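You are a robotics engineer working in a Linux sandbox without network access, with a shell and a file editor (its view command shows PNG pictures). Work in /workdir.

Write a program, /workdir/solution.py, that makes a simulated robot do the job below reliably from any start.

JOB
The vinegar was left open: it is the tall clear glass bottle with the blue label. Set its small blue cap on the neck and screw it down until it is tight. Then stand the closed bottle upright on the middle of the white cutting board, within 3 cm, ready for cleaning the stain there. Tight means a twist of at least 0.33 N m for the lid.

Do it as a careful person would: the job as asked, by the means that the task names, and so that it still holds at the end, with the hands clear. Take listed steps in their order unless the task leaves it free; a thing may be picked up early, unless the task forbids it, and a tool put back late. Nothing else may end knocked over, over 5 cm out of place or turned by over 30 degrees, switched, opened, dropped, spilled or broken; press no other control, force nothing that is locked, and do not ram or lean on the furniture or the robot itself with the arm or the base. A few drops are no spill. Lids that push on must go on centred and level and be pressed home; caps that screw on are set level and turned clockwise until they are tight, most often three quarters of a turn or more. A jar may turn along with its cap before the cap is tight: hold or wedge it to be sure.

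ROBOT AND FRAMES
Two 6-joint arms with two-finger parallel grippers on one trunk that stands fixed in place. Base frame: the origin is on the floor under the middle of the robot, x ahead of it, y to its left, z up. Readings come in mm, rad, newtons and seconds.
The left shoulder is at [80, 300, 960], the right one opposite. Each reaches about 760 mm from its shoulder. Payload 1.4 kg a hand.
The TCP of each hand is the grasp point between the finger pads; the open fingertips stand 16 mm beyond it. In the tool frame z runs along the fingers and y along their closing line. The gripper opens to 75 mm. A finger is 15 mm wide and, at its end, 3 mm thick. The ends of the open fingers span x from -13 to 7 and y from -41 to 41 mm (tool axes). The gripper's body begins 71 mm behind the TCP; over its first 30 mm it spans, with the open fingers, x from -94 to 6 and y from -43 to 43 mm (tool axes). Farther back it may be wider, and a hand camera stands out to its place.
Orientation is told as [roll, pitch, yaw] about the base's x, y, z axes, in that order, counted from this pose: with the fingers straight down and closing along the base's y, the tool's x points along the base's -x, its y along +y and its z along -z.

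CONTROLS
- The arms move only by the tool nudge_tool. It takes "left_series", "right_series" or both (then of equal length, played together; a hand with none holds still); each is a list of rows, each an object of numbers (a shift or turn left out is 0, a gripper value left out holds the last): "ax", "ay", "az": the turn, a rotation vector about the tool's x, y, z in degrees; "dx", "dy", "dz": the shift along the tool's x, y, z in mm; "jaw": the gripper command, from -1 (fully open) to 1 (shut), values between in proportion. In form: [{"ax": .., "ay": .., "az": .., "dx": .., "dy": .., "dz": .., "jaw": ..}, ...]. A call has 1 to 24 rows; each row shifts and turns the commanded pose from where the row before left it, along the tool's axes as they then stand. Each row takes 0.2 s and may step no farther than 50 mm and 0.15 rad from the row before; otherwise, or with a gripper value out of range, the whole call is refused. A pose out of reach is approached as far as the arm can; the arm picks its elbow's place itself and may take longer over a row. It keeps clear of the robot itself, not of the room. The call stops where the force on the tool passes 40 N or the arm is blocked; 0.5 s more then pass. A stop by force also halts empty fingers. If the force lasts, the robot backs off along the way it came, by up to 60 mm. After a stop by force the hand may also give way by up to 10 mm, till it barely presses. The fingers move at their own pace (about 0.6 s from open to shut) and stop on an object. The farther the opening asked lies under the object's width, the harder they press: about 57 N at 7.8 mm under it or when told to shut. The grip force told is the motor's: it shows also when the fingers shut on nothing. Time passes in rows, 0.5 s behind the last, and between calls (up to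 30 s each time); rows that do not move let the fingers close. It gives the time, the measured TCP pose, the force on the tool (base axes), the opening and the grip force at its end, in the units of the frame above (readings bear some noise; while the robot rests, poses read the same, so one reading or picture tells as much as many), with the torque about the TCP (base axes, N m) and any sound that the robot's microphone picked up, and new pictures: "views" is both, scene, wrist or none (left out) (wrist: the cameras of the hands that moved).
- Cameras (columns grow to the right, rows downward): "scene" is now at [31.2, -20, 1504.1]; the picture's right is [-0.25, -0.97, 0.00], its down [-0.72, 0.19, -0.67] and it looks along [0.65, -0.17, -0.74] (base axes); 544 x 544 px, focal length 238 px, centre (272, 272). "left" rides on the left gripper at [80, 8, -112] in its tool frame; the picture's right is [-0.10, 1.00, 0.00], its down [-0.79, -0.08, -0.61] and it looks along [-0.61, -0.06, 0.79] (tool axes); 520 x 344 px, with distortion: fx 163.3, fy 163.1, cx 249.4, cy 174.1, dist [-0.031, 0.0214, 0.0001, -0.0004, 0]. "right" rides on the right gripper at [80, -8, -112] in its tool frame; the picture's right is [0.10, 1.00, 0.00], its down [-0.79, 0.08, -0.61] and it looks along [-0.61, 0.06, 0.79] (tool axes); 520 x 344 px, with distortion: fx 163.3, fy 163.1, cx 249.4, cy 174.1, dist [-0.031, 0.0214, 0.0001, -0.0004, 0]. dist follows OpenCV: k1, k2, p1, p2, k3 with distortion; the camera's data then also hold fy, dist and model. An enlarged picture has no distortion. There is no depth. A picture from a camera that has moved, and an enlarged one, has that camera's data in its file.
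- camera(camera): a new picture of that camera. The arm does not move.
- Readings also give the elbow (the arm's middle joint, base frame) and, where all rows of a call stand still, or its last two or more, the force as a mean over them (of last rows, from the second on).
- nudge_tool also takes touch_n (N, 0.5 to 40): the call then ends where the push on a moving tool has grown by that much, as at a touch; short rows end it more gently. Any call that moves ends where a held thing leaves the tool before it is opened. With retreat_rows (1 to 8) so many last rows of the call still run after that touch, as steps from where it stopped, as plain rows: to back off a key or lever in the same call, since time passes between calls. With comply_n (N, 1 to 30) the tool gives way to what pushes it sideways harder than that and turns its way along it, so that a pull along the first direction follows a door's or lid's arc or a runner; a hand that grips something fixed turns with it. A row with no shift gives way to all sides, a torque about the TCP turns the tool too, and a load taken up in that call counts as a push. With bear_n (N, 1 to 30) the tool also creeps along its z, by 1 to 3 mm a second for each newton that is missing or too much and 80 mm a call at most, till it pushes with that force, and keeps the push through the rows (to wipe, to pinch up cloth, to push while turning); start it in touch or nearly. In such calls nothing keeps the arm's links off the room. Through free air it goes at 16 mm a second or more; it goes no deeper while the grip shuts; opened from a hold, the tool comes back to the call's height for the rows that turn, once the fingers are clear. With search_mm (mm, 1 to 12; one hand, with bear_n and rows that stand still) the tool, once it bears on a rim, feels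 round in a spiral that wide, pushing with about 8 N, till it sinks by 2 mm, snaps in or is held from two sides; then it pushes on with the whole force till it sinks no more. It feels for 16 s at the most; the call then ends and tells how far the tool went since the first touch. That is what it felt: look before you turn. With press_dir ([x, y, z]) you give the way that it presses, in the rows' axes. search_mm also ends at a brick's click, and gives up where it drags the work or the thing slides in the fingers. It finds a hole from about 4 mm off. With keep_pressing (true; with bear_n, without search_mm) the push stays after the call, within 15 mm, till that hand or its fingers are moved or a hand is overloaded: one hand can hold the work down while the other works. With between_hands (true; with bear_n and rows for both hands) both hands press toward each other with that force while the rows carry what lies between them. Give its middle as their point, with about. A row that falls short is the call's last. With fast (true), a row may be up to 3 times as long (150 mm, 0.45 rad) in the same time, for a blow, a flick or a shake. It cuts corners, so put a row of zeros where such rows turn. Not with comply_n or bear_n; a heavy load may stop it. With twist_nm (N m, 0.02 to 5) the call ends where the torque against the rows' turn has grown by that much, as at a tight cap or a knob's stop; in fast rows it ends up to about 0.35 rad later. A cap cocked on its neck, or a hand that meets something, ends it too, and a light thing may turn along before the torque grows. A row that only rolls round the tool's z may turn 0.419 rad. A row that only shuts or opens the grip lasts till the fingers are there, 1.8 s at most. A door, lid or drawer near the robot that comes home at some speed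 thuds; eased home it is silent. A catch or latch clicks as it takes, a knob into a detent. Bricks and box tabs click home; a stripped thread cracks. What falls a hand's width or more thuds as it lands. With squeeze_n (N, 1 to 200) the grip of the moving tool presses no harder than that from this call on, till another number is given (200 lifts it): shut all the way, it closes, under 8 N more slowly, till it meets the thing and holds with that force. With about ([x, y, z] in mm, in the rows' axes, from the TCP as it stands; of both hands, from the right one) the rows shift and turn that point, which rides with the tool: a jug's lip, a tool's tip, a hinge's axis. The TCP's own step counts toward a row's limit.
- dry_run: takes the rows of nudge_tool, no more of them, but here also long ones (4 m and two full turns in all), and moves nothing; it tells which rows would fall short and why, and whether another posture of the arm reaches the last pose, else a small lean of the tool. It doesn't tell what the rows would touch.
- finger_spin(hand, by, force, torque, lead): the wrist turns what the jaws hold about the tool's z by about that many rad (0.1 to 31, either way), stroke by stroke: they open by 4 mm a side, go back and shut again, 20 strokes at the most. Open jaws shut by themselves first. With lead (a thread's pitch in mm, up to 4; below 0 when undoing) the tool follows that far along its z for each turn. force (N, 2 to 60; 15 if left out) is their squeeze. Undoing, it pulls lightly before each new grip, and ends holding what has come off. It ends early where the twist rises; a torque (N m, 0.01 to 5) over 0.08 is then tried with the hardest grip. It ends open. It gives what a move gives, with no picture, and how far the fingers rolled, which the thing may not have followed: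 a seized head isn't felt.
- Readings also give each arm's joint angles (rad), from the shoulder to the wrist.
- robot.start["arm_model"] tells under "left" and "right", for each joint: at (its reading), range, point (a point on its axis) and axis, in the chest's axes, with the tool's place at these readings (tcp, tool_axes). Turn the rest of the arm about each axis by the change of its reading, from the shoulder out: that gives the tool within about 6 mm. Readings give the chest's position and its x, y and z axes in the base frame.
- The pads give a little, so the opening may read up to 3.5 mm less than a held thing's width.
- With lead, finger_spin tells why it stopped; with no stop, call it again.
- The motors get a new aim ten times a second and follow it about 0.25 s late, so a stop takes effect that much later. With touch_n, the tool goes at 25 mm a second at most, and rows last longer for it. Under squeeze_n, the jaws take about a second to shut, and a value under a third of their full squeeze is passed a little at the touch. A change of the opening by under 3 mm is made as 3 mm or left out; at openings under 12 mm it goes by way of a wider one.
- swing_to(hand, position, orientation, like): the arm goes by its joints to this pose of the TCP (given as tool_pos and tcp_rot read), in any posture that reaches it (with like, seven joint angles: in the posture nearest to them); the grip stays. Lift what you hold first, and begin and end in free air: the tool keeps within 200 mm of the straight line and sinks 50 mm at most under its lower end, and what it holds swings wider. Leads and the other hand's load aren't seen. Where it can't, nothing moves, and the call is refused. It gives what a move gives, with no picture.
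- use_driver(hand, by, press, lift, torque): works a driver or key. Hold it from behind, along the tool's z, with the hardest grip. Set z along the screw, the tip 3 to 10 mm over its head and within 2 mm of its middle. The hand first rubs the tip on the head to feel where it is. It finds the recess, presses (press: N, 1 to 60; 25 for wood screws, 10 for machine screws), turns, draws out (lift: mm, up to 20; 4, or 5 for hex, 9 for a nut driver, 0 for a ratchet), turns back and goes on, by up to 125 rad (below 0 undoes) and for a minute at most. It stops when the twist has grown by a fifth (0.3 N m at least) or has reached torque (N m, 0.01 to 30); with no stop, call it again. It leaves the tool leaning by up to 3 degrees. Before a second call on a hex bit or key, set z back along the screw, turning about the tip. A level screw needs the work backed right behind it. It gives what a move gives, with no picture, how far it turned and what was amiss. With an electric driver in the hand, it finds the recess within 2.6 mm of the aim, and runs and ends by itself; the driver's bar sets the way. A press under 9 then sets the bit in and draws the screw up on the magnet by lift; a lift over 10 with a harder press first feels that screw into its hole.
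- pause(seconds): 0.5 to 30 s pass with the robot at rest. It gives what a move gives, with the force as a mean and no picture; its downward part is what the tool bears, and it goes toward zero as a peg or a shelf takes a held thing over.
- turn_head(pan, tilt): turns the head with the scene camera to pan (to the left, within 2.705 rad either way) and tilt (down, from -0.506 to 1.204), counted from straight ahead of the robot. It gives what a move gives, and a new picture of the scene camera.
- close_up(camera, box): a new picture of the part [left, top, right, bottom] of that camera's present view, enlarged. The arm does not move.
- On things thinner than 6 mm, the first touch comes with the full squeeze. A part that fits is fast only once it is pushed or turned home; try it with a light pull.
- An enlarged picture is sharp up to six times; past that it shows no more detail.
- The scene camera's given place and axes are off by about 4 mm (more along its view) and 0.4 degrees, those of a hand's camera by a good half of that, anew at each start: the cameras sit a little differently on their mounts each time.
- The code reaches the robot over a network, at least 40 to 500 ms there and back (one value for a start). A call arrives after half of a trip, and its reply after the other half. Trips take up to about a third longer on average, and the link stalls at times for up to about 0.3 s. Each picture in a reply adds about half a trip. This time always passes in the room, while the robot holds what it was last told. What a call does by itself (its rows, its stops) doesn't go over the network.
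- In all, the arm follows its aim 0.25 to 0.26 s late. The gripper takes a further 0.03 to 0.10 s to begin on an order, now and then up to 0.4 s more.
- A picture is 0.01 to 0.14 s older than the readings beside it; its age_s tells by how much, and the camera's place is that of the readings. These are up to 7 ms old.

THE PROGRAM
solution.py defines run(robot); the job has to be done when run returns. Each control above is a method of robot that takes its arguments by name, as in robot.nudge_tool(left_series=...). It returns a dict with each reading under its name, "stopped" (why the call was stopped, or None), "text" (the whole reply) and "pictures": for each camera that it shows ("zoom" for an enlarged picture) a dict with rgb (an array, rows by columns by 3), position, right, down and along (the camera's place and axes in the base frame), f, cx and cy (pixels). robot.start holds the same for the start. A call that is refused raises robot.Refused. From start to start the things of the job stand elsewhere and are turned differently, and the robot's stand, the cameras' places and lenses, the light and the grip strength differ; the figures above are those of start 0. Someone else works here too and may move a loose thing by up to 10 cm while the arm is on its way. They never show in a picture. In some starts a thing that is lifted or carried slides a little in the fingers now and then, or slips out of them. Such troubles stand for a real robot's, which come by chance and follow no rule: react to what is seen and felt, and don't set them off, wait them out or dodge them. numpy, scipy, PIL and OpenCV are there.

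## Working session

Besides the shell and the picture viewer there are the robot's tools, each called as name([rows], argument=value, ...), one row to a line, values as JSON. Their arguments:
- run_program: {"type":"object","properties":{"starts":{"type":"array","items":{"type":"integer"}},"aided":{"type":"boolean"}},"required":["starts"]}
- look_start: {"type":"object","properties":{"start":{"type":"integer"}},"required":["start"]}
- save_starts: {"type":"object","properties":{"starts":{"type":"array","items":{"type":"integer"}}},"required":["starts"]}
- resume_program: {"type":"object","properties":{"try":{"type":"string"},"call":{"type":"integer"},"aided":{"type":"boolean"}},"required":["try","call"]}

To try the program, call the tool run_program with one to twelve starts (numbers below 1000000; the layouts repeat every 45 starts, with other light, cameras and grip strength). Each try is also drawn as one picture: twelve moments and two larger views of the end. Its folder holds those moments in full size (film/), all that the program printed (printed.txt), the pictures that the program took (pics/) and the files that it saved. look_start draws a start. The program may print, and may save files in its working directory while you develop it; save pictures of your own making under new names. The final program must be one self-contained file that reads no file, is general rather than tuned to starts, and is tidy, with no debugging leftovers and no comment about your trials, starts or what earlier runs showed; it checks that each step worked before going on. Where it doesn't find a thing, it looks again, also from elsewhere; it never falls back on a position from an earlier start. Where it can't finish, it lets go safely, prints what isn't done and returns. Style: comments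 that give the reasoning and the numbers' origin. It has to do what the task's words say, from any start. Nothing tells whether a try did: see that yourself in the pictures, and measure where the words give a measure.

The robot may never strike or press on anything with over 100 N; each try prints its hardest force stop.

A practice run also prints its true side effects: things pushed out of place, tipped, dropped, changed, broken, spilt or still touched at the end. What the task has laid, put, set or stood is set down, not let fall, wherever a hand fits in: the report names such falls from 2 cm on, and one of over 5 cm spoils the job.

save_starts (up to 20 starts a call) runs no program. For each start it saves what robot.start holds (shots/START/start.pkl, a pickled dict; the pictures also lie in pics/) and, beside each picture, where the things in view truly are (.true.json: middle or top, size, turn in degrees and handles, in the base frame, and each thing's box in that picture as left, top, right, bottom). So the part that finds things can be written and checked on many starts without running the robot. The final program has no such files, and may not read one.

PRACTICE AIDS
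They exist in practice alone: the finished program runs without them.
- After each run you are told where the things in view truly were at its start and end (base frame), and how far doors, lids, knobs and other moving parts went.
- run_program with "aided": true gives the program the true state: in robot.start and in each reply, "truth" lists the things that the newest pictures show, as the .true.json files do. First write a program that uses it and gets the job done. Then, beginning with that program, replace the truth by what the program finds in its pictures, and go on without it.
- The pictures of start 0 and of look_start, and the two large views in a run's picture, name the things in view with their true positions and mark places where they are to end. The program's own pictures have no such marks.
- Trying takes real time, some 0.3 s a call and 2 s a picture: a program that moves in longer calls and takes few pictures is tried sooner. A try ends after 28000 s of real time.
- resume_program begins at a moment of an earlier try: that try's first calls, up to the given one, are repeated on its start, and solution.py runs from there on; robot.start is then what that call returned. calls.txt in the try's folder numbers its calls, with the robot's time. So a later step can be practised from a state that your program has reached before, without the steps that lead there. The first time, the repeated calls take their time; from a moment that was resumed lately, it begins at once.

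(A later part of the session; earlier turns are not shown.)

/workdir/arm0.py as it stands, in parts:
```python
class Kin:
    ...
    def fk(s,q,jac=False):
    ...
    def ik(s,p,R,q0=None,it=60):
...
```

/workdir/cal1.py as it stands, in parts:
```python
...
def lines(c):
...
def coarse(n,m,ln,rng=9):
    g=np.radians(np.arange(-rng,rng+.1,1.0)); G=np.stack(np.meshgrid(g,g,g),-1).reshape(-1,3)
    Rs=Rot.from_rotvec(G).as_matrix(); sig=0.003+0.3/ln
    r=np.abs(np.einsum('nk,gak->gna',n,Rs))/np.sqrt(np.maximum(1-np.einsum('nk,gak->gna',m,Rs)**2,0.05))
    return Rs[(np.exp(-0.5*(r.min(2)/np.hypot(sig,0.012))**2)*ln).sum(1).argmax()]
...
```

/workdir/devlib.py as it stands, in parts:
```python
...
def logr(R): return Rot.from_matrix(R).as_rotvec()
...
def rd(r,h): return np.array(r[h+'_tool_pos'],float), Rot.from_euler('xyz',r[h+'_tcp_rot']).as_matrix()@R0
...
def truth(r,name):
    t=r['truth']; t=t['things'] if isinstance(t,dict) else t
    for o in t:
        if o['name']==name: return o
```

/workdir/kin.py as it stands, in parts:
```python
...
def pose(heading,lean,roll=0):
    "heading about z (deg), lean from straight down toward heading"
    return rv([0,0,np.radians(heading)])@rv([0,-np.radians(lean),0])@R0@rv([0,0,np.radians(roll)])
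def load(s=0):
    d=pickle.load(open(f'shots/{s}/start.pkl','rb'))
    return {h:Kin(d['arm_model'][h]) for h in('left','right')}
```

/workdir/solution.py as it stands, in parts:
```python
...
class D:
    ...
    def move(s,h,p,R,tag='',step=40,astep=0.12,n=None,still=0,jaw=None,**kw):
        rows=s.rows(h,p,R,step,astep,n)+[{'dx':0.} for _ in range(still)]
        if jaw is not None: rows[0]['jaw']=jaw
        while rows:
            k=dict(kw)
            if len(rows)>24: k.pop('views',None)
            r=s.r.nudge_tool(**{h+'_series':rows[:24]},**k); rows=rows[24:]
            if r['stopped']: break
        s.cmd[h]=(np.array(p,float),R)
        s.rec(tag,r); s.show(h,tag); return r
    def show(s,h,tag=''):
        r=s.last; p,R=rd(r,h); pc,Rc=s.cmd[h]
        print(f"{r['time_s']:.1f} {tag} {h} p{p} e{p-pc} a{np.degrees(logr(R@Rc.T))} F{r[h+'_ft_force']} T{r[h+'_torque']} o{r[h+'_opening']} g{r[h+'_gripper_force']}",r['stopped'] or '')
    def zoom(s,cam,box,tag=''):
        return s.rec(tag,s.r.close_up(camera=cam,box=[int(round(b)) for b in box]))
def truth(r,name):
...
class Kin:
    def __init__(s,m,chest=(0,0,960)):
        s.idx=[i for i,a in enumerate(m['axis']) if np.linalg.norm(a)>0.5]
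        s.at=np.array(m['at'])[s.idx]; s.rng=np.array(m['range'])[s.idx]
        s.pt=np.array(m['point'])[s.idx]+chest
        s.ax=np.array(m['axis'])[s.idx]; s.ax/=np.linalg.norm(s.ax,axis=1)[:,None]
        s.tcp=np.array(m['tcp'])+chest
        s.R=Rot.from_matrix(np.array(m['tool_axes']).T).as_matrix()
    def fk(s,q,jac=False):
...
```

View /tmp/m.png

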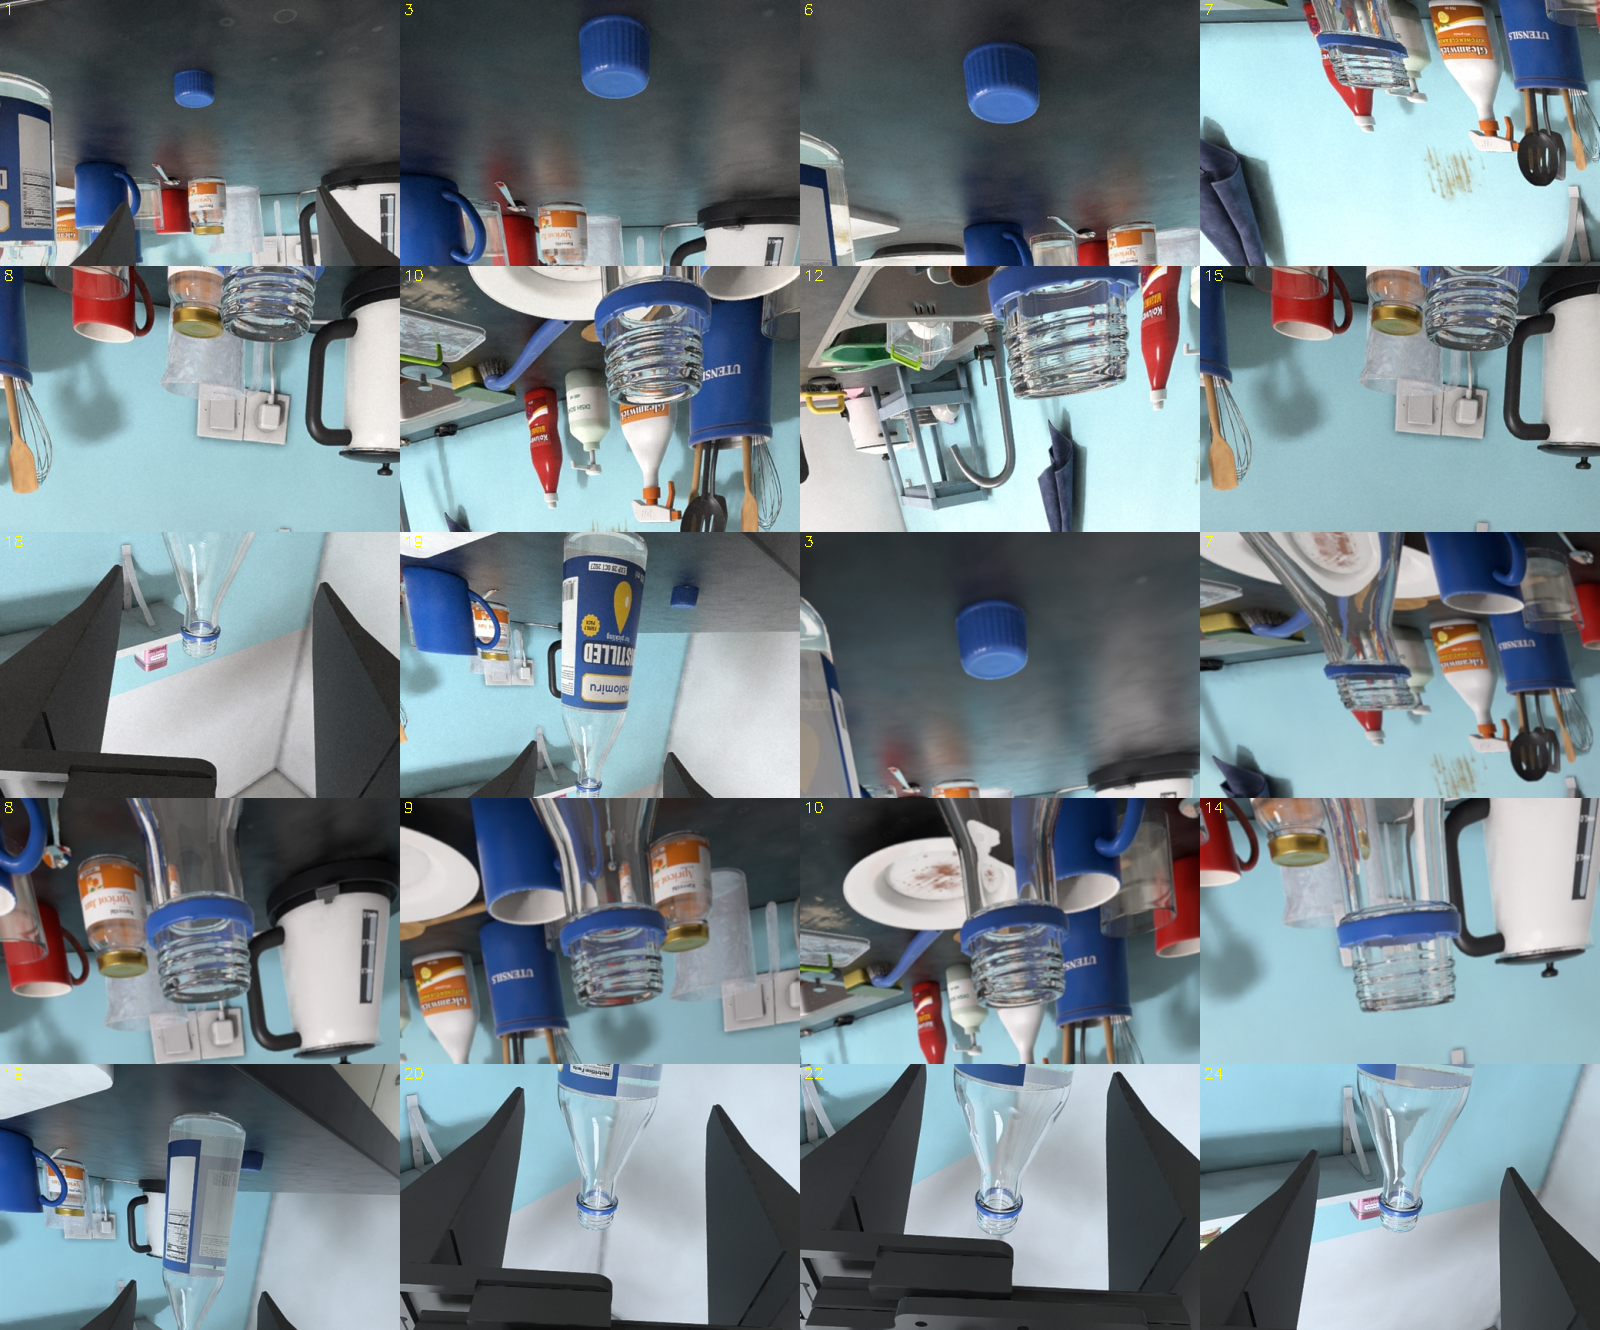

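```bash
cd /workdir; mkdir -p src; cat > src/p0_head.py <<'E'
import numpy as np
import cv2
from scipy.ndimage import map_coordinates
from scipy.spatial.transform import Rotation

UP = np.array([0.0, 0.0, 1.0])
FINGERS_DOWN = np.diag([-1.0, 1.0, -1.0])


def turn(rotvec):
    return Rotation.from_rotvec(rotvec).as_matrix()


def rotvec(R):
    return Rotation.from_matrix(R).as_rotvec()


def unit(v):
    return v / np.maximum(np.linalg.norm(v, axis=-1, keepdims=True), 1e-9)

E
cat > src/p1_view.py <<'E'

class View:
    """A picture and its camera. (R, t) takes the camera from where it is read to where it is."""

    def __init__(self, pic, R=np.eye(3), t=np.zeros(3)):
        self.rgb = np.asarray(pic["rgb"], np.float32)
        self.size = np.array(self.rgb.shape[1::-1])
        self.eye = R @ np.array(pic["position"], float) + t
        axes = np.array([pic["right"], pic["down"], pic["along"]], float)
        self.axes = Rotation.from_matrix(axes).as_matrix() @ R.T
        self.f = np.array([pic["f"], pic.get("fy") or pic["f"]], float)
        self.centre = np.array([pic["cx"], pic["cy"]], float)
        dist = pic.get("dist")
        self.k = None if dist is None else np.array(dist, float)[[0, 1, 4]]

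    def _stretch(self, r2):
        return 1 + r2 * (self.k[0] + r2 * (self.k[1] + r2 * self.k[2]))

    def project(self, points):
        X = (np.asarray(points) - self.eye) @ self.axes.T
        d = X[..., :2] / np.maximum(X[..., 2:], 1.0)
        if self.k is not None:
            d = d * self._stretch((d * d).sum(-1, keepdims=True))
        return d * self.f + self.centre

    def rays(self, pixels):
        d = (np.asarray(pixels) - self.centre) / self.f
        if self.k is not None:
            r = np.linspace(0.001, 2.2, 200)
            g = self._stretch(r * r)
            d = d / np.interp(np.linalg.norm(d, axis=-1, keepdims=True), r * g, g)
        return unit(np.concatenate([d, np.ones_like(d[..., :1])], -1) @ self.axes)

    def px_per_mm(self, point):
        return self.f[0] / max((point - self.eye) @ self.axes[2], 1.0)


def sample(image, pixels):
    return map_coordinates(image, [pixels[..., 1] - 0.5, pixels[..., 0] - 0.5], order=1)


def arc(r, h, start, end, n=14):
    return [(r, a, h) for a in np.radians(np.linspace(start, end, n + 1))]


def flank(r, side, h0, h1, n=10):
    return [(r, side * np.pi / 2, h) for h in np.linspace(h0, h1, n + 1)]


def cap_edges(height):
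    """height: of the eye over the cap's middle"""
    top = arc(CT, CH, 115, 245) if height > CH else arc(CT, CH, 65, -65)
    edges = [arc(CB, -CH, -65, 65), flank(CR, 1, -6, 6), top, flank(CR, -1, 6, -6)]
    return edges


def ring_edges(height):
    low, high = (RO, RI) if height > 0 else (RI, RO)
    return [arc(low, -RH, -65, 65), flank(RO, 1, -RH * 0.7, RH * 0.7), arc(high, RH, 65, -65),
            flank(RO, -1, RH * 0.7, -RH * 0.7)]

CT, CH, CB, CR = 14.6, 8.8, 15.6, 15.6
RO, RI, RH = 15.8, 14.0, 2.0


def trace(view, edges, centres, axis=UP):
    """Where the edges of a round thing at each of the centres lie in the picture: points, outward normals"""
    centres = np.atleast_2d(centres)
    to_eye = view.eye - centres
    front = unit(to_eye - (to_eye @ axis)[:, None] * axis)[:, None]
    side = np.cross(axis, front)
    points, normals = [], []
    for edge in edges:
        r, a, h = np.array(edge).T[..., None]
        u = view.project(centres[:, None] + r * np.cos(a) * front + r * np.sin(a) * side + h * axis)
        d = unit(u[:, 1:] - u[:, :-1])
        points.append((u[:, 1:] + u[:, :-1]) / 2)
        normals.append(np.stack([-d[..., 1], d[..., 0]], -1))
    return points, normals


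def blueness(rgb):
    """0 for grey, white and the turquoise wall, 1 for the cap's blue, in light or shade."""
    return np.clip((rgb[..., 2] - rgb[..., 1]) / (rgb[..., 2] + 25) / 0.35, 0, 1)


def search(view, shape, centres, grain, axis=UP):
    """Scores each centre by how well blue gives way to other colours along all its edges"""
    mid = centres.mean(0)
    sigma = max(0.8, 0.6 * grain * view.px_per_mm(mid))
    rgb = cv2.GaussianBlur(view.rgb, (0, 0), 0.8)
    blue = blueness(rgb) * 0.5 + np.clip((rgb[..., 2] - rgb[..., 1]) / 80, 0, 1) * 0.5
    gy, gx = np.gradient(cv2.GaussianBlur(blue, (0, 0), sigma))
    norm = np.hypot(gx, gy) + 0.06 / sigma
    gx, gy = gx / norm, gy / norm
    edges = [e[::2] for e in shape((view.eye - mid) @ axis)]
    score = np.ones(len(centres))
    for u, n in zip(*trace(view, edges, centres, axis)):
        part = -(sample(gx, u) * n[..., 0] + sample(gy, u) * n[..., 1]).mean(1)
        score *= np.maximum(part, 0) + 0.05
    return score ** (1 / len(edges))


def frustum(view, near, spread, depth, grain):
    """Places round `near`: across the line of sight in steps of grain"""
    ray = near - view.eye
    a = unit(np.cross(view.axes[1], ray))
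    b = unit(np.cross(ray, a))
    s = np.arange(-spread, spread + 0.01, grain)
    step = np.linalg.norm(ray) * grain / 20
    d = np.arange(-np.ceil(depth / step), np.ceil(depth / step) + 0.5) * step
    A, B, D = [g.reshape(-1, 1) for g in np.meshgrid(s, s, d)]
    return view.eye + (ray + A * a + B * b) * (1 + D / np.linalg.norm(ray))


def refine(view, shape, centre, axis=UP, tilt=0.0, reaches=(1.6, 1.0, 0.6, 0.5), dbg=None):
    """Draws the model's edges onto the picture's."""
    scale = view.px_per_mm(centre)
    rgb = cv2.GaussianBlur(view.rgb, (0, 0), max(0.8, 0.15 * scale))
    e1 = unit(np.cross(axis, view.eye - centre))
    e2 = np.cross(axis, e1)
    edges = shape((view.eye - centre) @ axis)

    def lean(x):
        return turn(tilt * (x[3] * e1 + x[4] * e2)) @ axis

    def model(x):
        u, n = trace(view, edges, x[:3], lean(x))
        return np.concatenate(u, 1)[0], np.concatenate(n, 1)[0]

    x = np.r_[centre, 0, 0]
    for reach in reaches:
        u, n = model(x)
        offs = np.arange(-reach * scale - 1.5, reach * scale + 1.6, 0.25)
        line = u[:, None] + n[:, None] * offs[:, None]
        colour = np.stack([sample(rgb[..., i], line) for i in range(3)], -1)
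        drop = colour[:, :-4] - colour[:, 4:]
        inner = blueness(colour[:, :-4])
        bluer = np.maximum(drop[..., 2] - drop[..., 1], 0)
        strength = (bluer + 0.25 * np.linalg.norm(drop, axis=-1) * (inner > 0.3)) * np.exp(-0.5 * (offs[2:-2] / (reach * scale + 1)) ** 2)
        best = strength.argmax(1)
        seen = (best > 0) & (best < strength.shape[1] - 1) & (strength.max(1) > 1.5)
        found = u + n * offs[2:-2][best][:, None]
        for _ in range(4):
            u = model(x)[0]
            miss = ((found - u) * n).sum(1) / scale
            J = np.stack([((model(x + d)[0] - u) * n).sum(1) / scale / 0.01 for d in 0.01 * np.eye(5)], 1)
            w = seen / (1 + (miss / (0.25 * reach + 0.3 / scale)) ** 2) ** 2
            prior = np.diag([1e-4, 1e-4, 1e-4, 0.05, 0.05])
            x = x + np.linalg.solve((J.T * w) @ J + prior, (J.T * w) @ miss - prior[:, 3:] @ x[3:])
    good = seen & (np.abs(miss) < 0.3 + 0.5 / scale)
    parts = [g.mean() for g in np.split(good, np.cumsum([len(e) - 1 for e in edges])[:-1])]
    if dbg is not None:
        dbg.append((view, u, found, good, miss, [len(e) - 1 for e in edges]))
    return x[:3], lean(x), np.array(parts)
E
cat > dv.py <<'E'
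import pickle, json, sys, time
exec(open('src/p0_head.py').read()); exec(open('src/p1_view.py').read())
np.set_printoptions(precision=2,suppress=True,linewidth=170)
def tile(d,txt='',S=300):
    view,u,found,good=d[:4]; c=(u.min(0)+u.max(0))/2; w=max(np.ptp(u[:,0]),np.ptp(u[:,1]),8)*0.75; k=S/2/w
    M=np.array([[k,0,S/2-k*(c[0]-0.5)-0.5],[0,k,S*0.4-k*(c[1]-0.5)-0.5]])
    im=cv2.warpAffine(view.rgb[:,:,::-1].astype(np.uint8),M,(S,int(S*0.8)),flags=cv2.INTER_CUBIC)
    for p,f,g in zip(u,found,good):
        cv2.circle(im,tuple(np.round((f-c)*k+[S/2-.5,S*.4-.5]).astype(int)),1,(0,255,255) if g else (0,0,255),-1)
        x,y=np.round((p-c)*k+[S/2-.5,S*.4-.5]).astype(int); cv2.circle(im,(x,y),0,(0,255,0),-1)
    cv2.putText(im,txt,(2,12),0,0.42,(0,0,0),3); cv2.putText(im,txt,(2,12),0,0.42,(255,255,255),1); return im
def sheet(ims,out='/tmp/m.png',cols=5):
    ims=list(ims)
    while len(ims)%cols: ims.append(ims[0]*0)
    cv2.imwrite(out,np.vstack([np.hstack(ims[i:i+cols]) for i in range(0,len(ims),cols)]))
def loadpic(path):
    c=json.load(open(path.replace('.png','.json'))); c['rgb']=cv2.imread(path)[:,:,::-1].copy(); return c
E
cat > cal2.py <<'E'
from cal1 import *
import dv
for run in sys.argv[1:]:
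    log=pickle.load(open(f'runs/{run}/log.pkl','rb')); st=log[0][1]
    B=np.array(truth(st,'condiment bottle')['centre']); C=np.array(truth(st,'lid')['centre']); RG=np.r_[B[:2],1063]
    ims=[]
    for h in('left','right'):
        K=Kin(st['arm_model'][h],st['chest position']); obs=[]; last=st; zs=[]; prev=None
        for tag,r in log:
            if 'left_tool_pos' in r: last=r
            q=K.ik(*rd(last,h),np.array(last[h+'_joint angles'])[K.idx])[0]
            if tag=='wide': cur=list(r['pictures'])[0]; 
            if tag=='wide' and h in r['pictures']:
                c=r['pictures'][h]; n,m,ln,L=lines(c); R,H,ax,ok=refine(n,m,ln,coarse(n,m,ln))
                p,Rt,J,P=K.fk(q,True); obs.append((q,logr(R),H,J[3:],Rt))
            if tag=='zoom' and cur==h and not (prev is not None and np.abs(prev-q).max()<0.01): zs.append((q,r['pictures']['zoom'])); prev=q
        W=np.ones(len(obs))
        for it in range(10):
            A=np.diag(1/np.radians([1,.5,.5,3,3,3])**2); b=np.zeros(6)
            for w,(q,e,H,G,Rt) in zip(W,obs):
                Hh=np.linalg.inv(np.linalg.inv(H)+np.eye(3)*np.radians(0.3)**2)*w; A+=G.T@Hh@G; b+=G.T@Hh@e
            x=np.linalg.solve(A,b)
            W=np.array([1/(1+(np.linalg.norm(e-J@x)/0.015)**2) for q,e,H,J,Rt in obs])
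        print(run,h,np.degrees(x))
        for q,pic in zs:
            p0,Ra=K.fk(q); p1,Rb=K.fk(q+x); E=Rb@Ra.T; v=dv.View(pic,E,p1-E@p0)
            iscap=h=='left' and p0[2]<1000; P=C if iscap else RG; sh=dv.cap_edges if iscap else dv.ring_edges
            t=time.time(); G=dv.frustum(v,P,24,24,1.5); sc=dv.search(v,sh,G,1.5); D=[]
            c,a,parts=dv.refine(v,sh,G[sc.argmax()],dbg=D)
            print('  ',np.round(np.degrees(q)).astype(int),'cap ' if iscap else 'ring',c-P,'%.2f'%sc.max(),parts,'range %.0f'%np.linalg.norm(c-v.eye),'shift',np.round(p1-p0))
            ims.append(dv.tile(D[0],'%.2f'%sc.max()))
    dv.sheet(ims,f'/tmp/m_{run}.png',6)
E
time python3 cal2.py 006_start6 006_start4
```

```text
006_start6 left [ 0.39  0.08  0.08  2.85  2.79 -2.35]
   [  7   3 107  46  85 -11] cap  [-14.5    3.56   6.9 ] 0.80 [1. 1. 1. 1.] range 340 shift [-11.   9.  -4.]
   [ 11  -6 124  17  91   1] cap  [-12.63   5.01   5.33] 0.79 [1. 1. 1. 1.] range 305 shift [-9.  9. -7.]
   [  9 -13 139 -11  98   4] cap  [-12.09   8.75   4.01] 0.79 [1. 1. 1. 1.] range 282 shift [ -8.   8. -10.]
   [ 21   6 124 -14 109   9] cap  [-11.4    5.56   3.99] 0.83 [1. 1. 1. 1.] range 207 shift [-7. 10. -9.]
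   [ 18  16 118 -19 107   8] cap  [-11.06   8.6    3.91] 0.83 [1. 1. 1. 1.] range 160 shift [ -7.   9. -10.]
   [ 17  23  99  10 103  11] cap  [-11.16   8.44   4.46] 0.84 [1. 1. 1. 1.] range 169 shift [-9.  9. -7.]
   [  6  23  98  12  71 -16] cap  [-11.09   9.88   4.47] 0.83 [1. 1. 1. 1.] range 179 shift [-8.  7. -9.]
   [ 14  -8 100  24 102   6] ring [-6.97  3.77  5.54] 0.72 [1.   1.   0.86 1.  ] range 271 shift [ -7.   9. -10.]
   [ 42  32  47  51 139  32] ring [-8.55  8.23  7.46] 0.84 [1.  1.  1.  0.9] range 137 shift [-7. 11. -3.]
   [ 36  17  72  28 113  12] ring [-5.55 10.67  8.8 ] 0.73 [1.   1.   0.93 1.  ] range 138 shift [-5. 11. -9.]
   [28 15 76 25 84 -3] ring [-5.93  9.72  8.75] 0.68 [1. 1. 1. 1.] range 137 shift [ -3.   9. -11.]
   [ 20  21  65  35  55 -19] ring [-6.31 10.05  8.67] 0.74 [0.93 1.   1.   1.  ] range 136 shift [ -2.   6. -11.]
   [19 13 90  1 50 -9] ring [-6.89 11.96  9.09] 0.76 [0.79 1.   0.64 1.  ] range 115 shift [  2.   4. -12.]
   [ 33   7  98  -4 103   3] ring [-7.39  7.87  8.54] 0.80 [1.   1.   0.93 1.  ] range 124 shift [ -2.   9. -12.]
   [ 44  20  79   9 147  16] ring [-7.84  8.35  7.76] 0.78 [0.93 1.   0.86 1.  ] range 123 shift [-7. 10. -6.]
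   [ 41  33  45  53 139  33] ring [-7.07 10.87  7.27] 0.81 [1. 1. 1. 1.] range 139 shift [-7. 11. -3.]
006_start6 right [-0.33  0.12  0.12  4.23 -0.73  2.51]
   [ 14  -4 120  20  86  -4] ring [-6.81 15.51  5.7 ] 0.78 [1. 1. 1. 1.] range 386 shift [-16.  -2. -11.]
   [ 14  -6 143 -30  70  -6] ring [ 4.29  0.53 -6.69] 0.14 [0.  0.  0.  0.2] range 355 shift [-10.  -1. -16.]
   [ 33   0 140 -35  83  -2] ring [-10.25  11.71  10.62] 0.68 [1. 1. 1. 1.] range 312 shift [ -9.  -4. -17.]
   [ 22   8 131 -32  58  -9] ring [-13.27   8.43   8.87] 0.70 [0.86 1.   1.   1.  ] range 297 shift [-10.  -3. -15.]
   [ 25  15 122 -31  61  -8] ring [-0.44 38.35 34.77] 0.57 [0.79 1.   0.71 1.  ] range 305 shift [-10.  -4. -16.]
   [ 42   4 138 -47 102   1] ring [-12.36   7.38  10.02] 0.64 [1. 1. 1. 1.] range 269 shift [ -5.  -3. -19.]
   [ 41   5 126 -36 100   1] ring [-9.53  6.05  9.27] 0.67 [0.93 1.   1.   1.  ] range 223 shift [ -5.  -3. -19.]
006_start4 left [ 0.51 -0.01 -0.01 -0.34  2.3  -0.57]
   [  7   3 108  45  85 -11] cap  [-0.76  3.47 -0.41] 0.77 [1. 1. 1. 1.] range 365 shift [2. 4. 0.]
   [ 11  -6 124  17  91   1] cap  [ 3.17  3.38 -1.71] 0.79 [1. 1. 1. 1.] range 328 shift [2. 3. 1.]
   [  9 -13 139 -11  98   4] cap  [ 5.42  6.15 -1.59] 0.80 [1. 1. 1. 1.] range 308 shift [1. 3. 2.]
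   [ 28  10 118 -11 115  13] cap  [ 4.05  3.29 -1.13] 0.83 [1. 1. 1. 1.] range 217 shift [0. 2. 2.]
   [ 25  20 113 -17 112  11] cap  [ 5.24  5.9  -1.46] 0.81 [1. 1. 1. 1.] range 169 shift [0. 2. 2.]
   [ 23  26  93  13 107  15] cap  [ 3.94  5.81 -0.72] 0.83 [1. 1. 1. 1.] range 176 shift [1. 2. 2.]
   [ 12  24  97  11  77 -12] cap  [4.17 5.41 0.09] 0.81 [1. 1. 1. 1.] range 186 shift [2. 2. 0.]
   [ 14  -8 100  24 103   6] ring [11.16 -2.25  0.24] 0.74 [1.   1.   0.64 1.  ] range 296 shift [1. 3. 2.]
   [ 41  40  32  57 139  32] ring [5.5  4.83 2.05] 0.83 [1. 1. 1. 1.] range 151 shift [-1.  2.  4.]
   [ 35  23  64  31 113  11] ring [8.52 5.91 2.59] 0.81 [1.   1.   0.93 1.  ] range 147 shift [0. 2. 2.]
   [28 19 69 27 83 -3] ring [-15.9   24.38  12.98] 0.55 [0.57 0.7  0.14 0.9 ] range 113 shift [2. 1. 1.]
   [ 21  28  56  37  55 -19] ring [7.31 2.31 2.24] 0.78 [1. 1. 1. 1.] range 141 shift [ 3.  0. -0.]
   [18 18 84  2 49 -9] ring [7.35 2.42 3.39] 0.78 [1. 1. 1. 1.] range 124 shift [ 4. -0.  0.]
   [ 33  11  93  -4 102   2] ring [8.09 1.95 2.68] 0.78 [1.   1.   0.86 1.  ] range 132 shift [0. 2. 2.]
   [ 43  25  72  12 147  16] ring [5.81 5.02 2.25] 0.80 [1. 1. 1. 1.] range 133 shift [-3.  2.  3.]
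   [ 41  40  33  56 138  31] ring [7.4  7.64 1.56] 0.85 [1. 1. 1. 1.] range 151 shift [-1.  2.  4.]
006_start4 right [-0.13  0.    0.    0.05  0.24 -0.34]
   [ 14  -5 121  19  86  -5] ring [ 36.02  10.66 -11.89] 0.11 [0. 0. 0. 0.] range 406 shift [ 0. -2. -0.]
   [ 13  -6 143 -30  69  -6] ring [30.78 36.18 22.88] 0.30 [0.5 1.  0.5 0. ] range 403 shift [ 1. -2. -0.]
   [ 30   2 138 -35  80  -2] ring [7.94 5.06 8.61] 0.66 [0.93 1.   1.   1.  ] range 306 shift [ 1. -2. -0.]
   [ 20  12 127 -31  56 -10] ring [5.12 1.16 7.12] 0.68 [0.86 1.   1.   1.  ] range 287 shift [ 1. -2. -0.]
   [ 23  18 118 -29  59 -10] ring [4.95 4.96 9.22] 0.69 [0.79 1.   1.   1.  ] range 256 shift [ 1. -2. -0.]
   [ 38   7 136 -47  98   1] ring [6.62 2.4  8.15] 0.57 [0.86 1.   1.   1.  ] range 266 shift [ 1. -2. -0.]
   [ 38   8 124 -36  98   1] ring [ 8.15 -0.06  7.25] 0.68 [1. 1. 1. 1.] range 219 shift [ 1. -2. -0.]
real	0m22.825s
user	0m21.212s
sys	0m1.636s
```

View /tmp/m_006_start4.png

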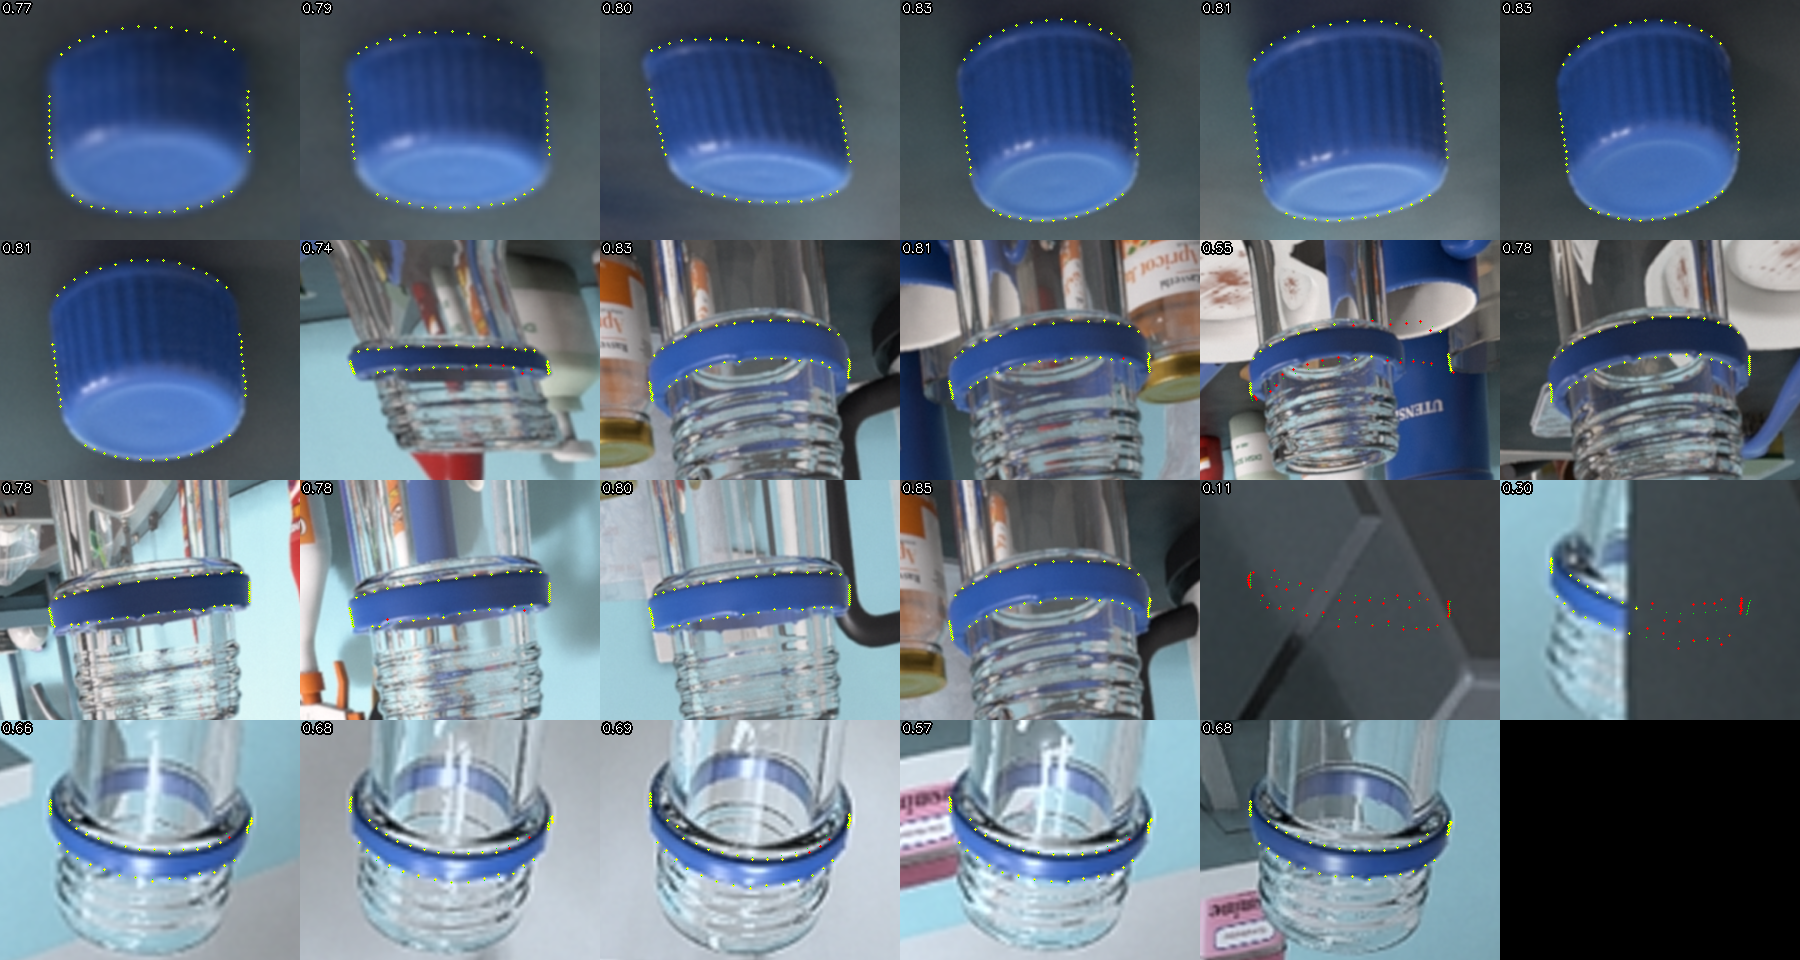

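```bash
cd /workdir; python3 - <<'E'
from kin import *
np.set_printoptions(precision=2,suppress=True,linewidth=150)
log=pickle.load(open('runs/004_start2/log.pkl','rb'))
K=Kin(log[0][1]['arm_model']['left'],log[0][1]['chest position'])
p=np.array([450,250,980.]);R=pose(-15,45); L=[];T=[]
for tag,r in log:
    if tag.startswith('step'):
        ax=int(tag[4]);sg=int(tag.split()[1]); p[ax]+=2*sg
        qm=np.array(r['left_joint angles'])[K.idx]
        q,e=K.ik(p,R,qm); J=K.fk(qm,True)[2].copy(); J[:3]/=1000
        L.append(qm-q); T.append(J.T@np.r_[r['left_ft_force'],r['left_torque']])
L=np.array(L);T=np.array(T)
for j in range(6): print(j,np.polyfit(L[:,j],T[:,j],1),np.corrcoef(L[:,j],T[:,j])[0,1].round(2),L[:,j].std().round(4))
E
python3 - <<'E'
from dv import *
out=[]
for s in range(60):
  for h in('left','right'):
    c=loadpic(f'shots/{s}/pics/000_{h}.png'); g=c['rgb'].astype(np.float32).mean(2)
    row=g[215]; # finger inner edges on one row
    tips=[]
    sub=g[185:205,195:305].mean(0); d=np.diff(cv2.GaussianBlur(sub[None],(0,0),0.8)[0])
    a=d[:30].argmax(); b=80+d[80:].argmin()
    out.append((h=='left',195+a,195+b))
out=np.array(out)
for k in(1,0):
    o=out[out[:,0]==k]; m=(o[:,1]+o[:,2])/2; print(np.sort(m)); print(np.sort(o[:,2]-o[:,1]))
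E
```

```text
0 [68.5   0.09] 0.66 0.0031
1 [-25.56   0.05] -0.3 0.0059
2 [132.27  -0.03] 0.92 0.0075
3 [-49.61   0.38] -0.34 0.0045
4 [-9.56 -0.01] -0.31 0.0041
5 [11.77  0.02] 0.69 0.0036
[248.5 248.5 248.5 248.5 249.  249.  249.  249.  249.5 249.5 249.5 249.5 249.5 249.5 250.  250.  250.  250.  250.  250.  250.  250.  250.  250.5 250.5 250.5 250.5 251.
 251.  251.  251.  251.  251.  251.  251.  251.  251.5 251.5 251.5 251.5 251.5 251.5 252.  252.  252.  252.5 252.5 252.5 252.5 252.5 253.  253.  253.  253.  253.  253.5
 253.5 253.5 253.5 256. ]
[ 80  81  81  81  81  82  82  82  82  82  83  83  83  83  84  84  84  84  84  84  84  84  84  84  84  85  85  85  85  85  85  85  85  85  86  86  86  86  86  87  88  88
  89  91  93  94  94  95  97  97  97  98  99 100 100 101 101 102 102 103]
[238.  238.5 239.5 240.5 240.5 242.  242.  242.5 243.  243.  243.  243.  243.5 243.5 243.5 243.5 244.  244.  244.  244.  244.  244.  244.  244.  244.  244.  244.5 244.5
 244.5 244.5 244.5 244.5 244.5 244.5 245.  245.  245.  245.  245.  245.  245.  245.5 245.5 245.5 246.  246.  246.5 246.5 246.5 246.5 247.  247.  247.5 248.  249.  250.
 250.5 252.5 254.  260. ]
[60 61 69 71 72 74 75 75 77 78 80 82 82 82 82 82 82 82 82 82 82 83 83 83 83 83 83 83 83 83 84 84 84 84 84 84 84 84 84 84 85 85 85 85 85 85 85 86 86 86 86 86 87 87 87 88
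 88 95 96 99]
```

```bash
cd /workdir; cat > src/p2_arm.py <<'E'

def straight_edges(view):
    """The picture's straight edges, less the gripper's own"""
    rgb = 255 * (cv2.GaussianBlur(view.rgb, (0, 0), 0.6) / 255) ** 0.7
    finder = cv2.createLineSegmentDetector(cv2.LSD_REFINE_STD, 0.8, 0.6, 1.0)
    found = [np.zeros((0, 4))]
    for image in (rgb.mean(2), 128 + 3 * cv2.GaussianBlur(rgb[..., 0] - rgb[..., 1], (0, 0), 0.8)):
        lines = finder.detect(np.clip(image, 0, 255).astype(np.uint8))[0]
        if lines is not None:
            found.append(lines.reshape(-1, 4) + 0.5)
    lines = np.vstack(found)
    length = np.linalg.norm(lines[:, 2:] - lines[:, :2], axis=1)
    x, y = (((lines[:, :2] + lines[:, 2:]) / 2 - view.centre) / view.f).T
    own = (y > -0.2) & (np.abs(x) < np.interp(y, [-0.2, 0.25, 0.5, 0.75, 1.2], [0.36, 0.78, 0.78, 0.6, 0.45]))
    keep = (length > 15) & ~own
    a, b = view.rays(lines[keep, :2]), view.rays(lines[keep, 2:])
    return unit(np.cross(a, b)), unit(a + b), length[keep]


def attitude_error(view, span):
    normal, middle, length = straight_edges(view)
    noise = 0.003 + 0.3 / length

    def misses(R):
        across = np.sqrt(np.maximum(1 - (middle @ np.swapaxes(R, -1, -2)) ** 2, 0.05))
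        return normal @ np.swapaxes(R, -1, -2) / across, across

    steps = np.radians(np.arange(-span, span + 0.1))
    trials = turn(np.stack(np.meshgrid(steps, steps, steps), -1).reshape(-1, 3))
    nearest = np.abs(misses(trials)[0]).min(2)
    R = trials[(np.exp(-0.5 * (nearest / np.hypot(noise, 0.012)) ** 2) @ length).argmax()]
    each = np.arange(len(length))
    for i in range(12):
        miss, across = misses(R)
        axis = np.abs(miss).argmin(1)
        miss, sd = miss[each, axis], np.hypot(noise, 0.012 * 0.6 ** i)
        weight = 1 / (sd * (1 + (miss / sd) ** 2 / 2)) ** 2
        J = np.cross(normal, R[axis]) / across[each, axis, None]
        info = (J.T * weight) @ J + 100 * np.eye(3)
        R = R @ turn(-np.linalg.solve(info, (J.T * weight) @ miss))
    return rotvec(R), np.linalg.inv(info)


def grip_axes(heading, lean):
    return turn(np.radians(heading) * UP) @ turn([0, -np.radians(lean), 0]) @ FINGERS_DOWN


def ahead(heading):
    return np.array([np.cos(np.radians(heading)), np.sin(np.radians(heading)), 0])


class Chain:
    def __init__(self, model, chest, chest_axes):
        self.used = np.linalg.norm(model["axis"], axis=1) > 0.5
        axes = np.array(chest_axes, float)
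        self.rest = np.array(model["at"])[self.used]
        self.low, self.high = np.array(model["range"])[self.used].T
        self.points = np.array(model["point"])[self.used] @ axes + chest
        self.axes = unit(np.array(model["axis"])[self.used] @ axes)
        self.tcp = np.array(model["tcp"]) @ axes + chest
        self.tool = Rotation.from_matrix((np.array(model["tool_axes"]) @ axes).T).as_matrix()

    def forward(self, q):
        R, t, points, axes = np.eye(3), np.zeros(3), [], []
        for point, axis, step in zip(self.points, self.axes, turn(self.axes * (q - self.rest)[:, None])):
            points.append(R @ point + t)
            axes.append(R @ axis)
            R, t = R @ step, t + R @ (point - step @ point)
        p = R @ self.tcp + t
        return p, R @ self.tool, np.vstack([np.cross(axes, p - np.array(points)).T, np.array(axes).T])

    def inverse(self, p, R, q, steps=40):
        weight = np.array([1, 1, 1, 200, 200, 200.0])
        for _ in range(steps):
            p1, R1, J = self.forward(q)
            miss = np.r_[p - p1, rotvec(R @ R1.T)] * weight
            if np.linalg.norm(miss) < 0.02:
                break
            J = J * weight[:, None]
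            dq = np.linalg.solve(J.T @ J + 25 * np.eye(6), J.T @ miss)
            q = np.clip(q + dq * min(1, 0.3 / np.abs(dq).max()), self.low, self.high)
        return q, np.linalg.norm(miss)


FRICTION = np.array([4, 10, 10, 8, 5, 5]) * 1e-3
STIFFNESS = np.array([80, 80, 80, 40, 10, 10]) * 1e3


class Arm:
    def __init__(self, link, side):
        self.link, self.side = link, side
        start = link.reading
        self.chain = Chain(start["arm_model"][side], start["chest position"], start["chest axes"])
        self.offset = np.zeros(6)
        self.sights = []
        self.aim = self.read_pose()
        self.load = np.zeros(6)
        self.shift = np.zeros(3)

    def read(self, name):
        return self.link.reading[f"{self.side}_{name}"]

    def read_pose(self):
        return np.array(self.read("tool_pos"), float), Rotation.from_euler("xyz", self.read("tcp_rot")).as_matrix() @ FINGERS_DOWN

    def joints(self):
        return self.chain.inverse(*self.read_pose(), np.array(self.read("joint angles"))[self.chain.used])[0]

    def pose(self):
        p, R, _ = self.chain.forward(self.joints() + self.offset)
        return p + self.shift, R

    def view(self, pic):
        (p0, R0), (p, R) = self.read_pose(), self.pose()
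        return View(pic, R @ R0.T, p - R @ R0.T @ p0)

    def look(self):
        self.wide = self.link.call("camera", camera=self.side)["pictures"][self.side]
        return self.view(self.wide)

    def zoom(self, point, width):
        """enlarged picture of `width` mm round the point"""
        view = self.view(self.wide)
        half = view.size / 2 * np.clip(width * view.px_per_mm(point) / view.size[1], 1 / 6, 1)
        mid = np.clip(view.project(point), half, view.size - half)
        box = [int(round(v)) for v in np.r_[mid - half, mid + half]]
        return self.view(self.link.call("close_up", camera=self.side, box=box)["pictures"]["zoom"])

    def calibrate(self, span=3):
        view = self.look()
        error, cov = attitude_error(view, span)
        J = self.chain.forward(self.joints() + self.offset)[2][3:]
        self.sights.append((J, error + J @ self.offset, np.linalg.inv(cov + np.radians(0.3) ** 2 * np.eye(3))))
        trust = np.ones(len(self.sights))
        for _ in range(8):
            A, b = np.diag(np.radians([0.7, 0.7, 0.7, 3, 3, 3]) ** -2.0), np.zeros(6)
            for w, (J, seen, info) in zip(trust, self.sights):
                A, b = A + w * J.T @ info @ J, b + w * J.T @ info @ seen
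            self.offset = np.linalg.solve(A, b)
            trust = [1 / (1 + (np.linalg.norm(seen - J @ self.offset) / 0.015) ** 2) for J, seen, _ in self.sights]
        log('cal', self.side, np.degrees(error), np.degrees(self.offset))  # DBG

    def follow(self, poses, jaw=None, push=None, learn=0.6, **options):
        """poses: one per row"""
        q = self.joints()
        anchor, way, rows = q.copy(), np.zeros(6), []
        for i, (p, R) in enumerate(poses):
            q, miss = self.chain.inverse(p - self.shift, R, q + self.offset)
            J = self.chain.forward(q)[2]
            q = q - self.offset
            moved = np.abs(q - anchor) > 0.0012
            way[moved], anchor[moved] = np.sign(q - anchor)[moved], q[moved]
            wrench = self.load if push is None else self.load + np.broadcast_to(push, (len(poses), 6))[i]
            p1, R1, _ = self.chain.forward(np.clip(q + way * FRICTION + J.T @ wrench / STIFFNESS, self.chain.low, self.chain.high))
            p0, R0 = self.aim
            w = rotvec(R0.T @ R1)
            n = int(max(np.linalg.norm(p1 - p0) / 48, np.linalg.norm(w) / 0.145)) + 1
            for k in range(n):
                step = np.r_[(R0 @ turn(w * k / n)).T @ (p1 - p0), np.degrees(w)] / n
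                rows.append(dict(zip(("dx", "dy", "dz", "ax", "ay", "az"), map(float, step))))
            self.aim = p1, R1
        if jaw is not None:
            rows[0]["jaw"] = jaw_for(jaw)
        for i in range(0, len(rows), 24):
            reply = self.link.call("nudge_tool", **{self.side + "_series": rows[i:i + 24]}, **options)
            if reply["stopped"]:
                self.aim = self.read_pose()
                log('STOP', reply["stopped"])  # DBG
                return False
        (p, R), (p1, R1, _) = self.read_pose(), self.chain.forward(q)
        self.aim = self.aim[0] + learn * (p - p1), turn(learn * rotvec(R @ R1.T)) @ self.aim[1]
        log(f"{self.link.calls} {self.link.reading['time_s']:.0f}s {self.side[0]}", self.pose()[0].round(1), 'e', (p - p1).round(1), 'a', np.degrees(rotvec(R @ R1.T)).round(1), 'F', self.read('ft_force'), 'T', self.read('torque'), 'o', self.read('opening'), self.read('gripper_force'), 'MISS %.0f' % miss if miss > 1 else '', sounds(reply))  # DBG
        return True

    def line(self, p, R, step=35):
        p0, R0 = self.pose()
        w = rotvec(R0.T @ R)
        n = int(1.5 * max(np.linalg.norm(p - p0) / step, np.linalg.norm(w) / (step * 0.003))) + 1
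        f = np.arange(1, n + 1) / n
        return [(p0 + (p - p0) * s, R0 @ turn(w * s)) for s in f * f * (3 - 2 * f)]

    def move(self, p, R, step=35, **options):
        return self.follow(self.line(np.array(p, float), R, step), **options)

    def place(self, p, R, within=1.0, height=2.5, tries=5, **options):
        for _ in range(tries):
            self.move(p, R, **options)
            miss = self.pose()[0] - p
            if np.linalg.norm(miss[:2]) < within and abs(miss[2]) < height:
                return True
        return False

    def grip(self, force):
        r = self.link.call("nudge_tool", **{self.side + "_series": [{"jaw": 1}]}, squeeze_n=force)
        log('grip', self.side, self.read('opening'), self.read('gripper_force'), self.pose()[0].round(1), sounds(r))  # DBG
        return self.read("opening")

    def open(self, width=75):
        r = self.link.call("nudge_tool", **{self.side + "_series": [{"jaw": jaw_for(width)}]})
        log('open', self.side, self.read('opening'), self.pose()[0].round(1), sounds(r))  # DBG


def jaw_for(width):
    return float(1 - width / 37.5)


class Link:
    def __init__(self, robot):
        self.robot, self.reading = robot, dict(robot.start)
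        self.calls = 0  # DBG

    def call(self, name, **arguments):
        reply = getattr(self.robot, name)(**arguments)
        self.reading.update(reply)
        self.calls += 1  # DBG
        return reply
E
cat > src/dbg.py <<'E'
import pickle
np.set_printoptions(precision=2,suppress=True,linewidth=200)
_LOG=open('log.txt','w'); FITS=[]
def log(*a): print(*a,file=_LOG,flush=True)
def sounds(r): return [l for l in r['text'].split('\n') if not l.startswith(('time_s','left_','right_','chest','head pan','left joints allow','right joints allow','scene','truth')) and 'picture' not in l] or ''
def true_of(link,name):
    for o in link.reading.get('truth') or []:
        if o['name']==name: return o
def tr(link,tag=''):
    link.call('camera',camera='scene')
    log('   TRUE',tag,*[(o['centre'],o['yaw'],o['tilt']) for o in (true_of(link,'lid'),true_of(link,'condiment bottle')) if o])
def dump():
    pickle.dump([(t,dict(v.__dict__,rgb=v.rgb.astype(np.uint8)),*r) for t,v,*r in FITS],open('fits.pkl','wb'))
E
cat > x4.py <<'E'
def measure(arm,shape,near,spread,depth=None,axis=UP,tilt=0.0,tag='',look=True):
    if look: arm.look()
    v=arm.zoom(near,2*spread+45); grain=max(0.8,spread/16)
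    G=frustum(v,near,spread,depth or spread,grain); sc=search(v,shape,G,grain,axis); D=[]
    c,a,parts=refine(v,shape,G[sc.argmax()],axis,tilt,dbg=D); FITS.append((tag+' %.2f'%sc.max(),*D[0],shape.__name__,near,spread,axis,tilt))
    log('  fit',tag,c,c-near,np.degrees(a[:2]),'%.2f'%sc.max(),parts)
    return c,a
def run(robot):
    try: go(robot)
    finally: dump()
def go(robot):
    link=Link(robot); L,R=Arm(link,'left'),Arm(link,'right')
    B=np.array(true_of(link,'condiment bottle')['centre']); C=np.array(true_of(link,'lid')['centre']); RG=np.r_[B[:2],1063]
    link.call('turn_head',pan=0.0,tilt=0.75)
    for a,s in((L,1),(R,-1)):
        a.calibrate(9)
        a.move([400,300*s,970],grip_axes(0,10))
        a.move([420,240*s,980],grip_axes(-15*s,45)); a.calibrate()
        a.move([440,220*s,1020],grip_axes(-25*s,70)); a.calibrate()
    # right hand on the bottle
    hd=50; A=grip_axes(hd,75); G=np.r_[B[:2],958]
    R.move(G-120*ahead(hd)+30*UP,A); R.calibrate()
    c,_=measure(R,ring_edges,RG,24,tag='ringR',look=False); R.shift+=RG-c
    R.place(G-70*ahead(hd)+25*UP,A)
    c,_=measure(R,ring_edges,RG,8,tag='ringR'); R.shift+=RG-c
    R.place(G-45*ahead(hd),A)
    R.move(G+8*ahead(hd),A,step=12); R.look(); tr(link,'round bottle')
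    R.grip(60); tr(link,'gripped')
    # cap
    hd=-10; A=grip_axes(hd,65)
    L.move(C-40*ahead(hd)+100*UP,A,jaw=52)
    c,_=measure(L,cap_edges,C,24,tag='cap'); L.shift+=C-c
    L.place(C+60*UP,A)
    c,_=measure(L,cap_edges,C,6,tag='cap'); L.shift+=C-c
    G=C-4*ahead(hd)
    L.place(G+25*UP,A)
    L.move(G+7*UP,A,step=10,learn=0)
    L.grip(30); tr(link,'cap gripped')
    L.move(G+80*UP,A,step=20); tr(link,'lifted')
    p,Rt=L.pose()
    L.move(G+[-30,30,280],A)
    p,Rt=L.pose(); c,ax=measure(L,cap_edges,p+4*ahead(hd)-7*UP,6,tilt=0.09,tag='held'); held=Rt.T@(c-p); log('held',held); tr(link)
    for hd in (-50,-20,10):
        A=grip_axes(hd,65)
        L.place(RG+42*UP-A@held,A); L.calibrate()
        c,_=measure(L,ring_edges,RG,10,tag='ring',look=False); L.shift+=RG-c
        p,Rt=L.pose(); c,ax=measure(L,cap_edges,p+Rt@held,4,tilt=0.09,tag='held',look=False); tr(link)
    L.place(RG+36*UP-A@held,A,0.6)
    c,_=measure(L,ring_edges,RG,4,tag='ring'); L.shift+=RG-c
    L.place(RG+36*UP-A@held,A,0.6); tr(link,'above')
    for z in (30,24,18,12,6,0):
        L.move(RG+z*UP-A@held,A,learn=0,step=6); tr(link,'down %d'%z)
    measure(L,ring_edges,RG,4,tag='ring')
    for k in range(7):
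        hs=np.linspace(10-10*k,-10*k,4)[1:]
        L.follow([(RG-grip_axes(h,65)@held,grip_axes(h,65)) for h in hs],learn=0); tr(link,'turn %d'%hs[-1])
    measure(L,ring_edges,RG,4,tag='ring')
    L.open(50); tr(link,'open')
    measure(L,cap_edges,RG+14*UP,6,tilt=0.09,tag='on')
E
cat src/p0_head.py src/dbg.py src/p1_view.py src/p2_arm.py x4.py > solution.py
cat > fits.py <<'E'
from dv import *
def loadfits(run):
    out=[]
    for t,vd,*r in pickle.load(open(f'runs/{run}/fits.pkl','rb')):
        v=View.__new__(View); v.__dict__=dict(vd,rgb=vd['rgb'].astype(np.float32)); out.append((t,v,*r))
    return out
if __name__=='__main__':
    F=loadfits(sys.argv[1]); sel=range(len(F)) if len(sys.argv)<3 else eval(sys.argv[2])
    sheet([tile(F[i][1:],f'{i} '+F[i][0]) for i in sel if i<len(F)],cols=5)
E
```

```text
(no output)
```

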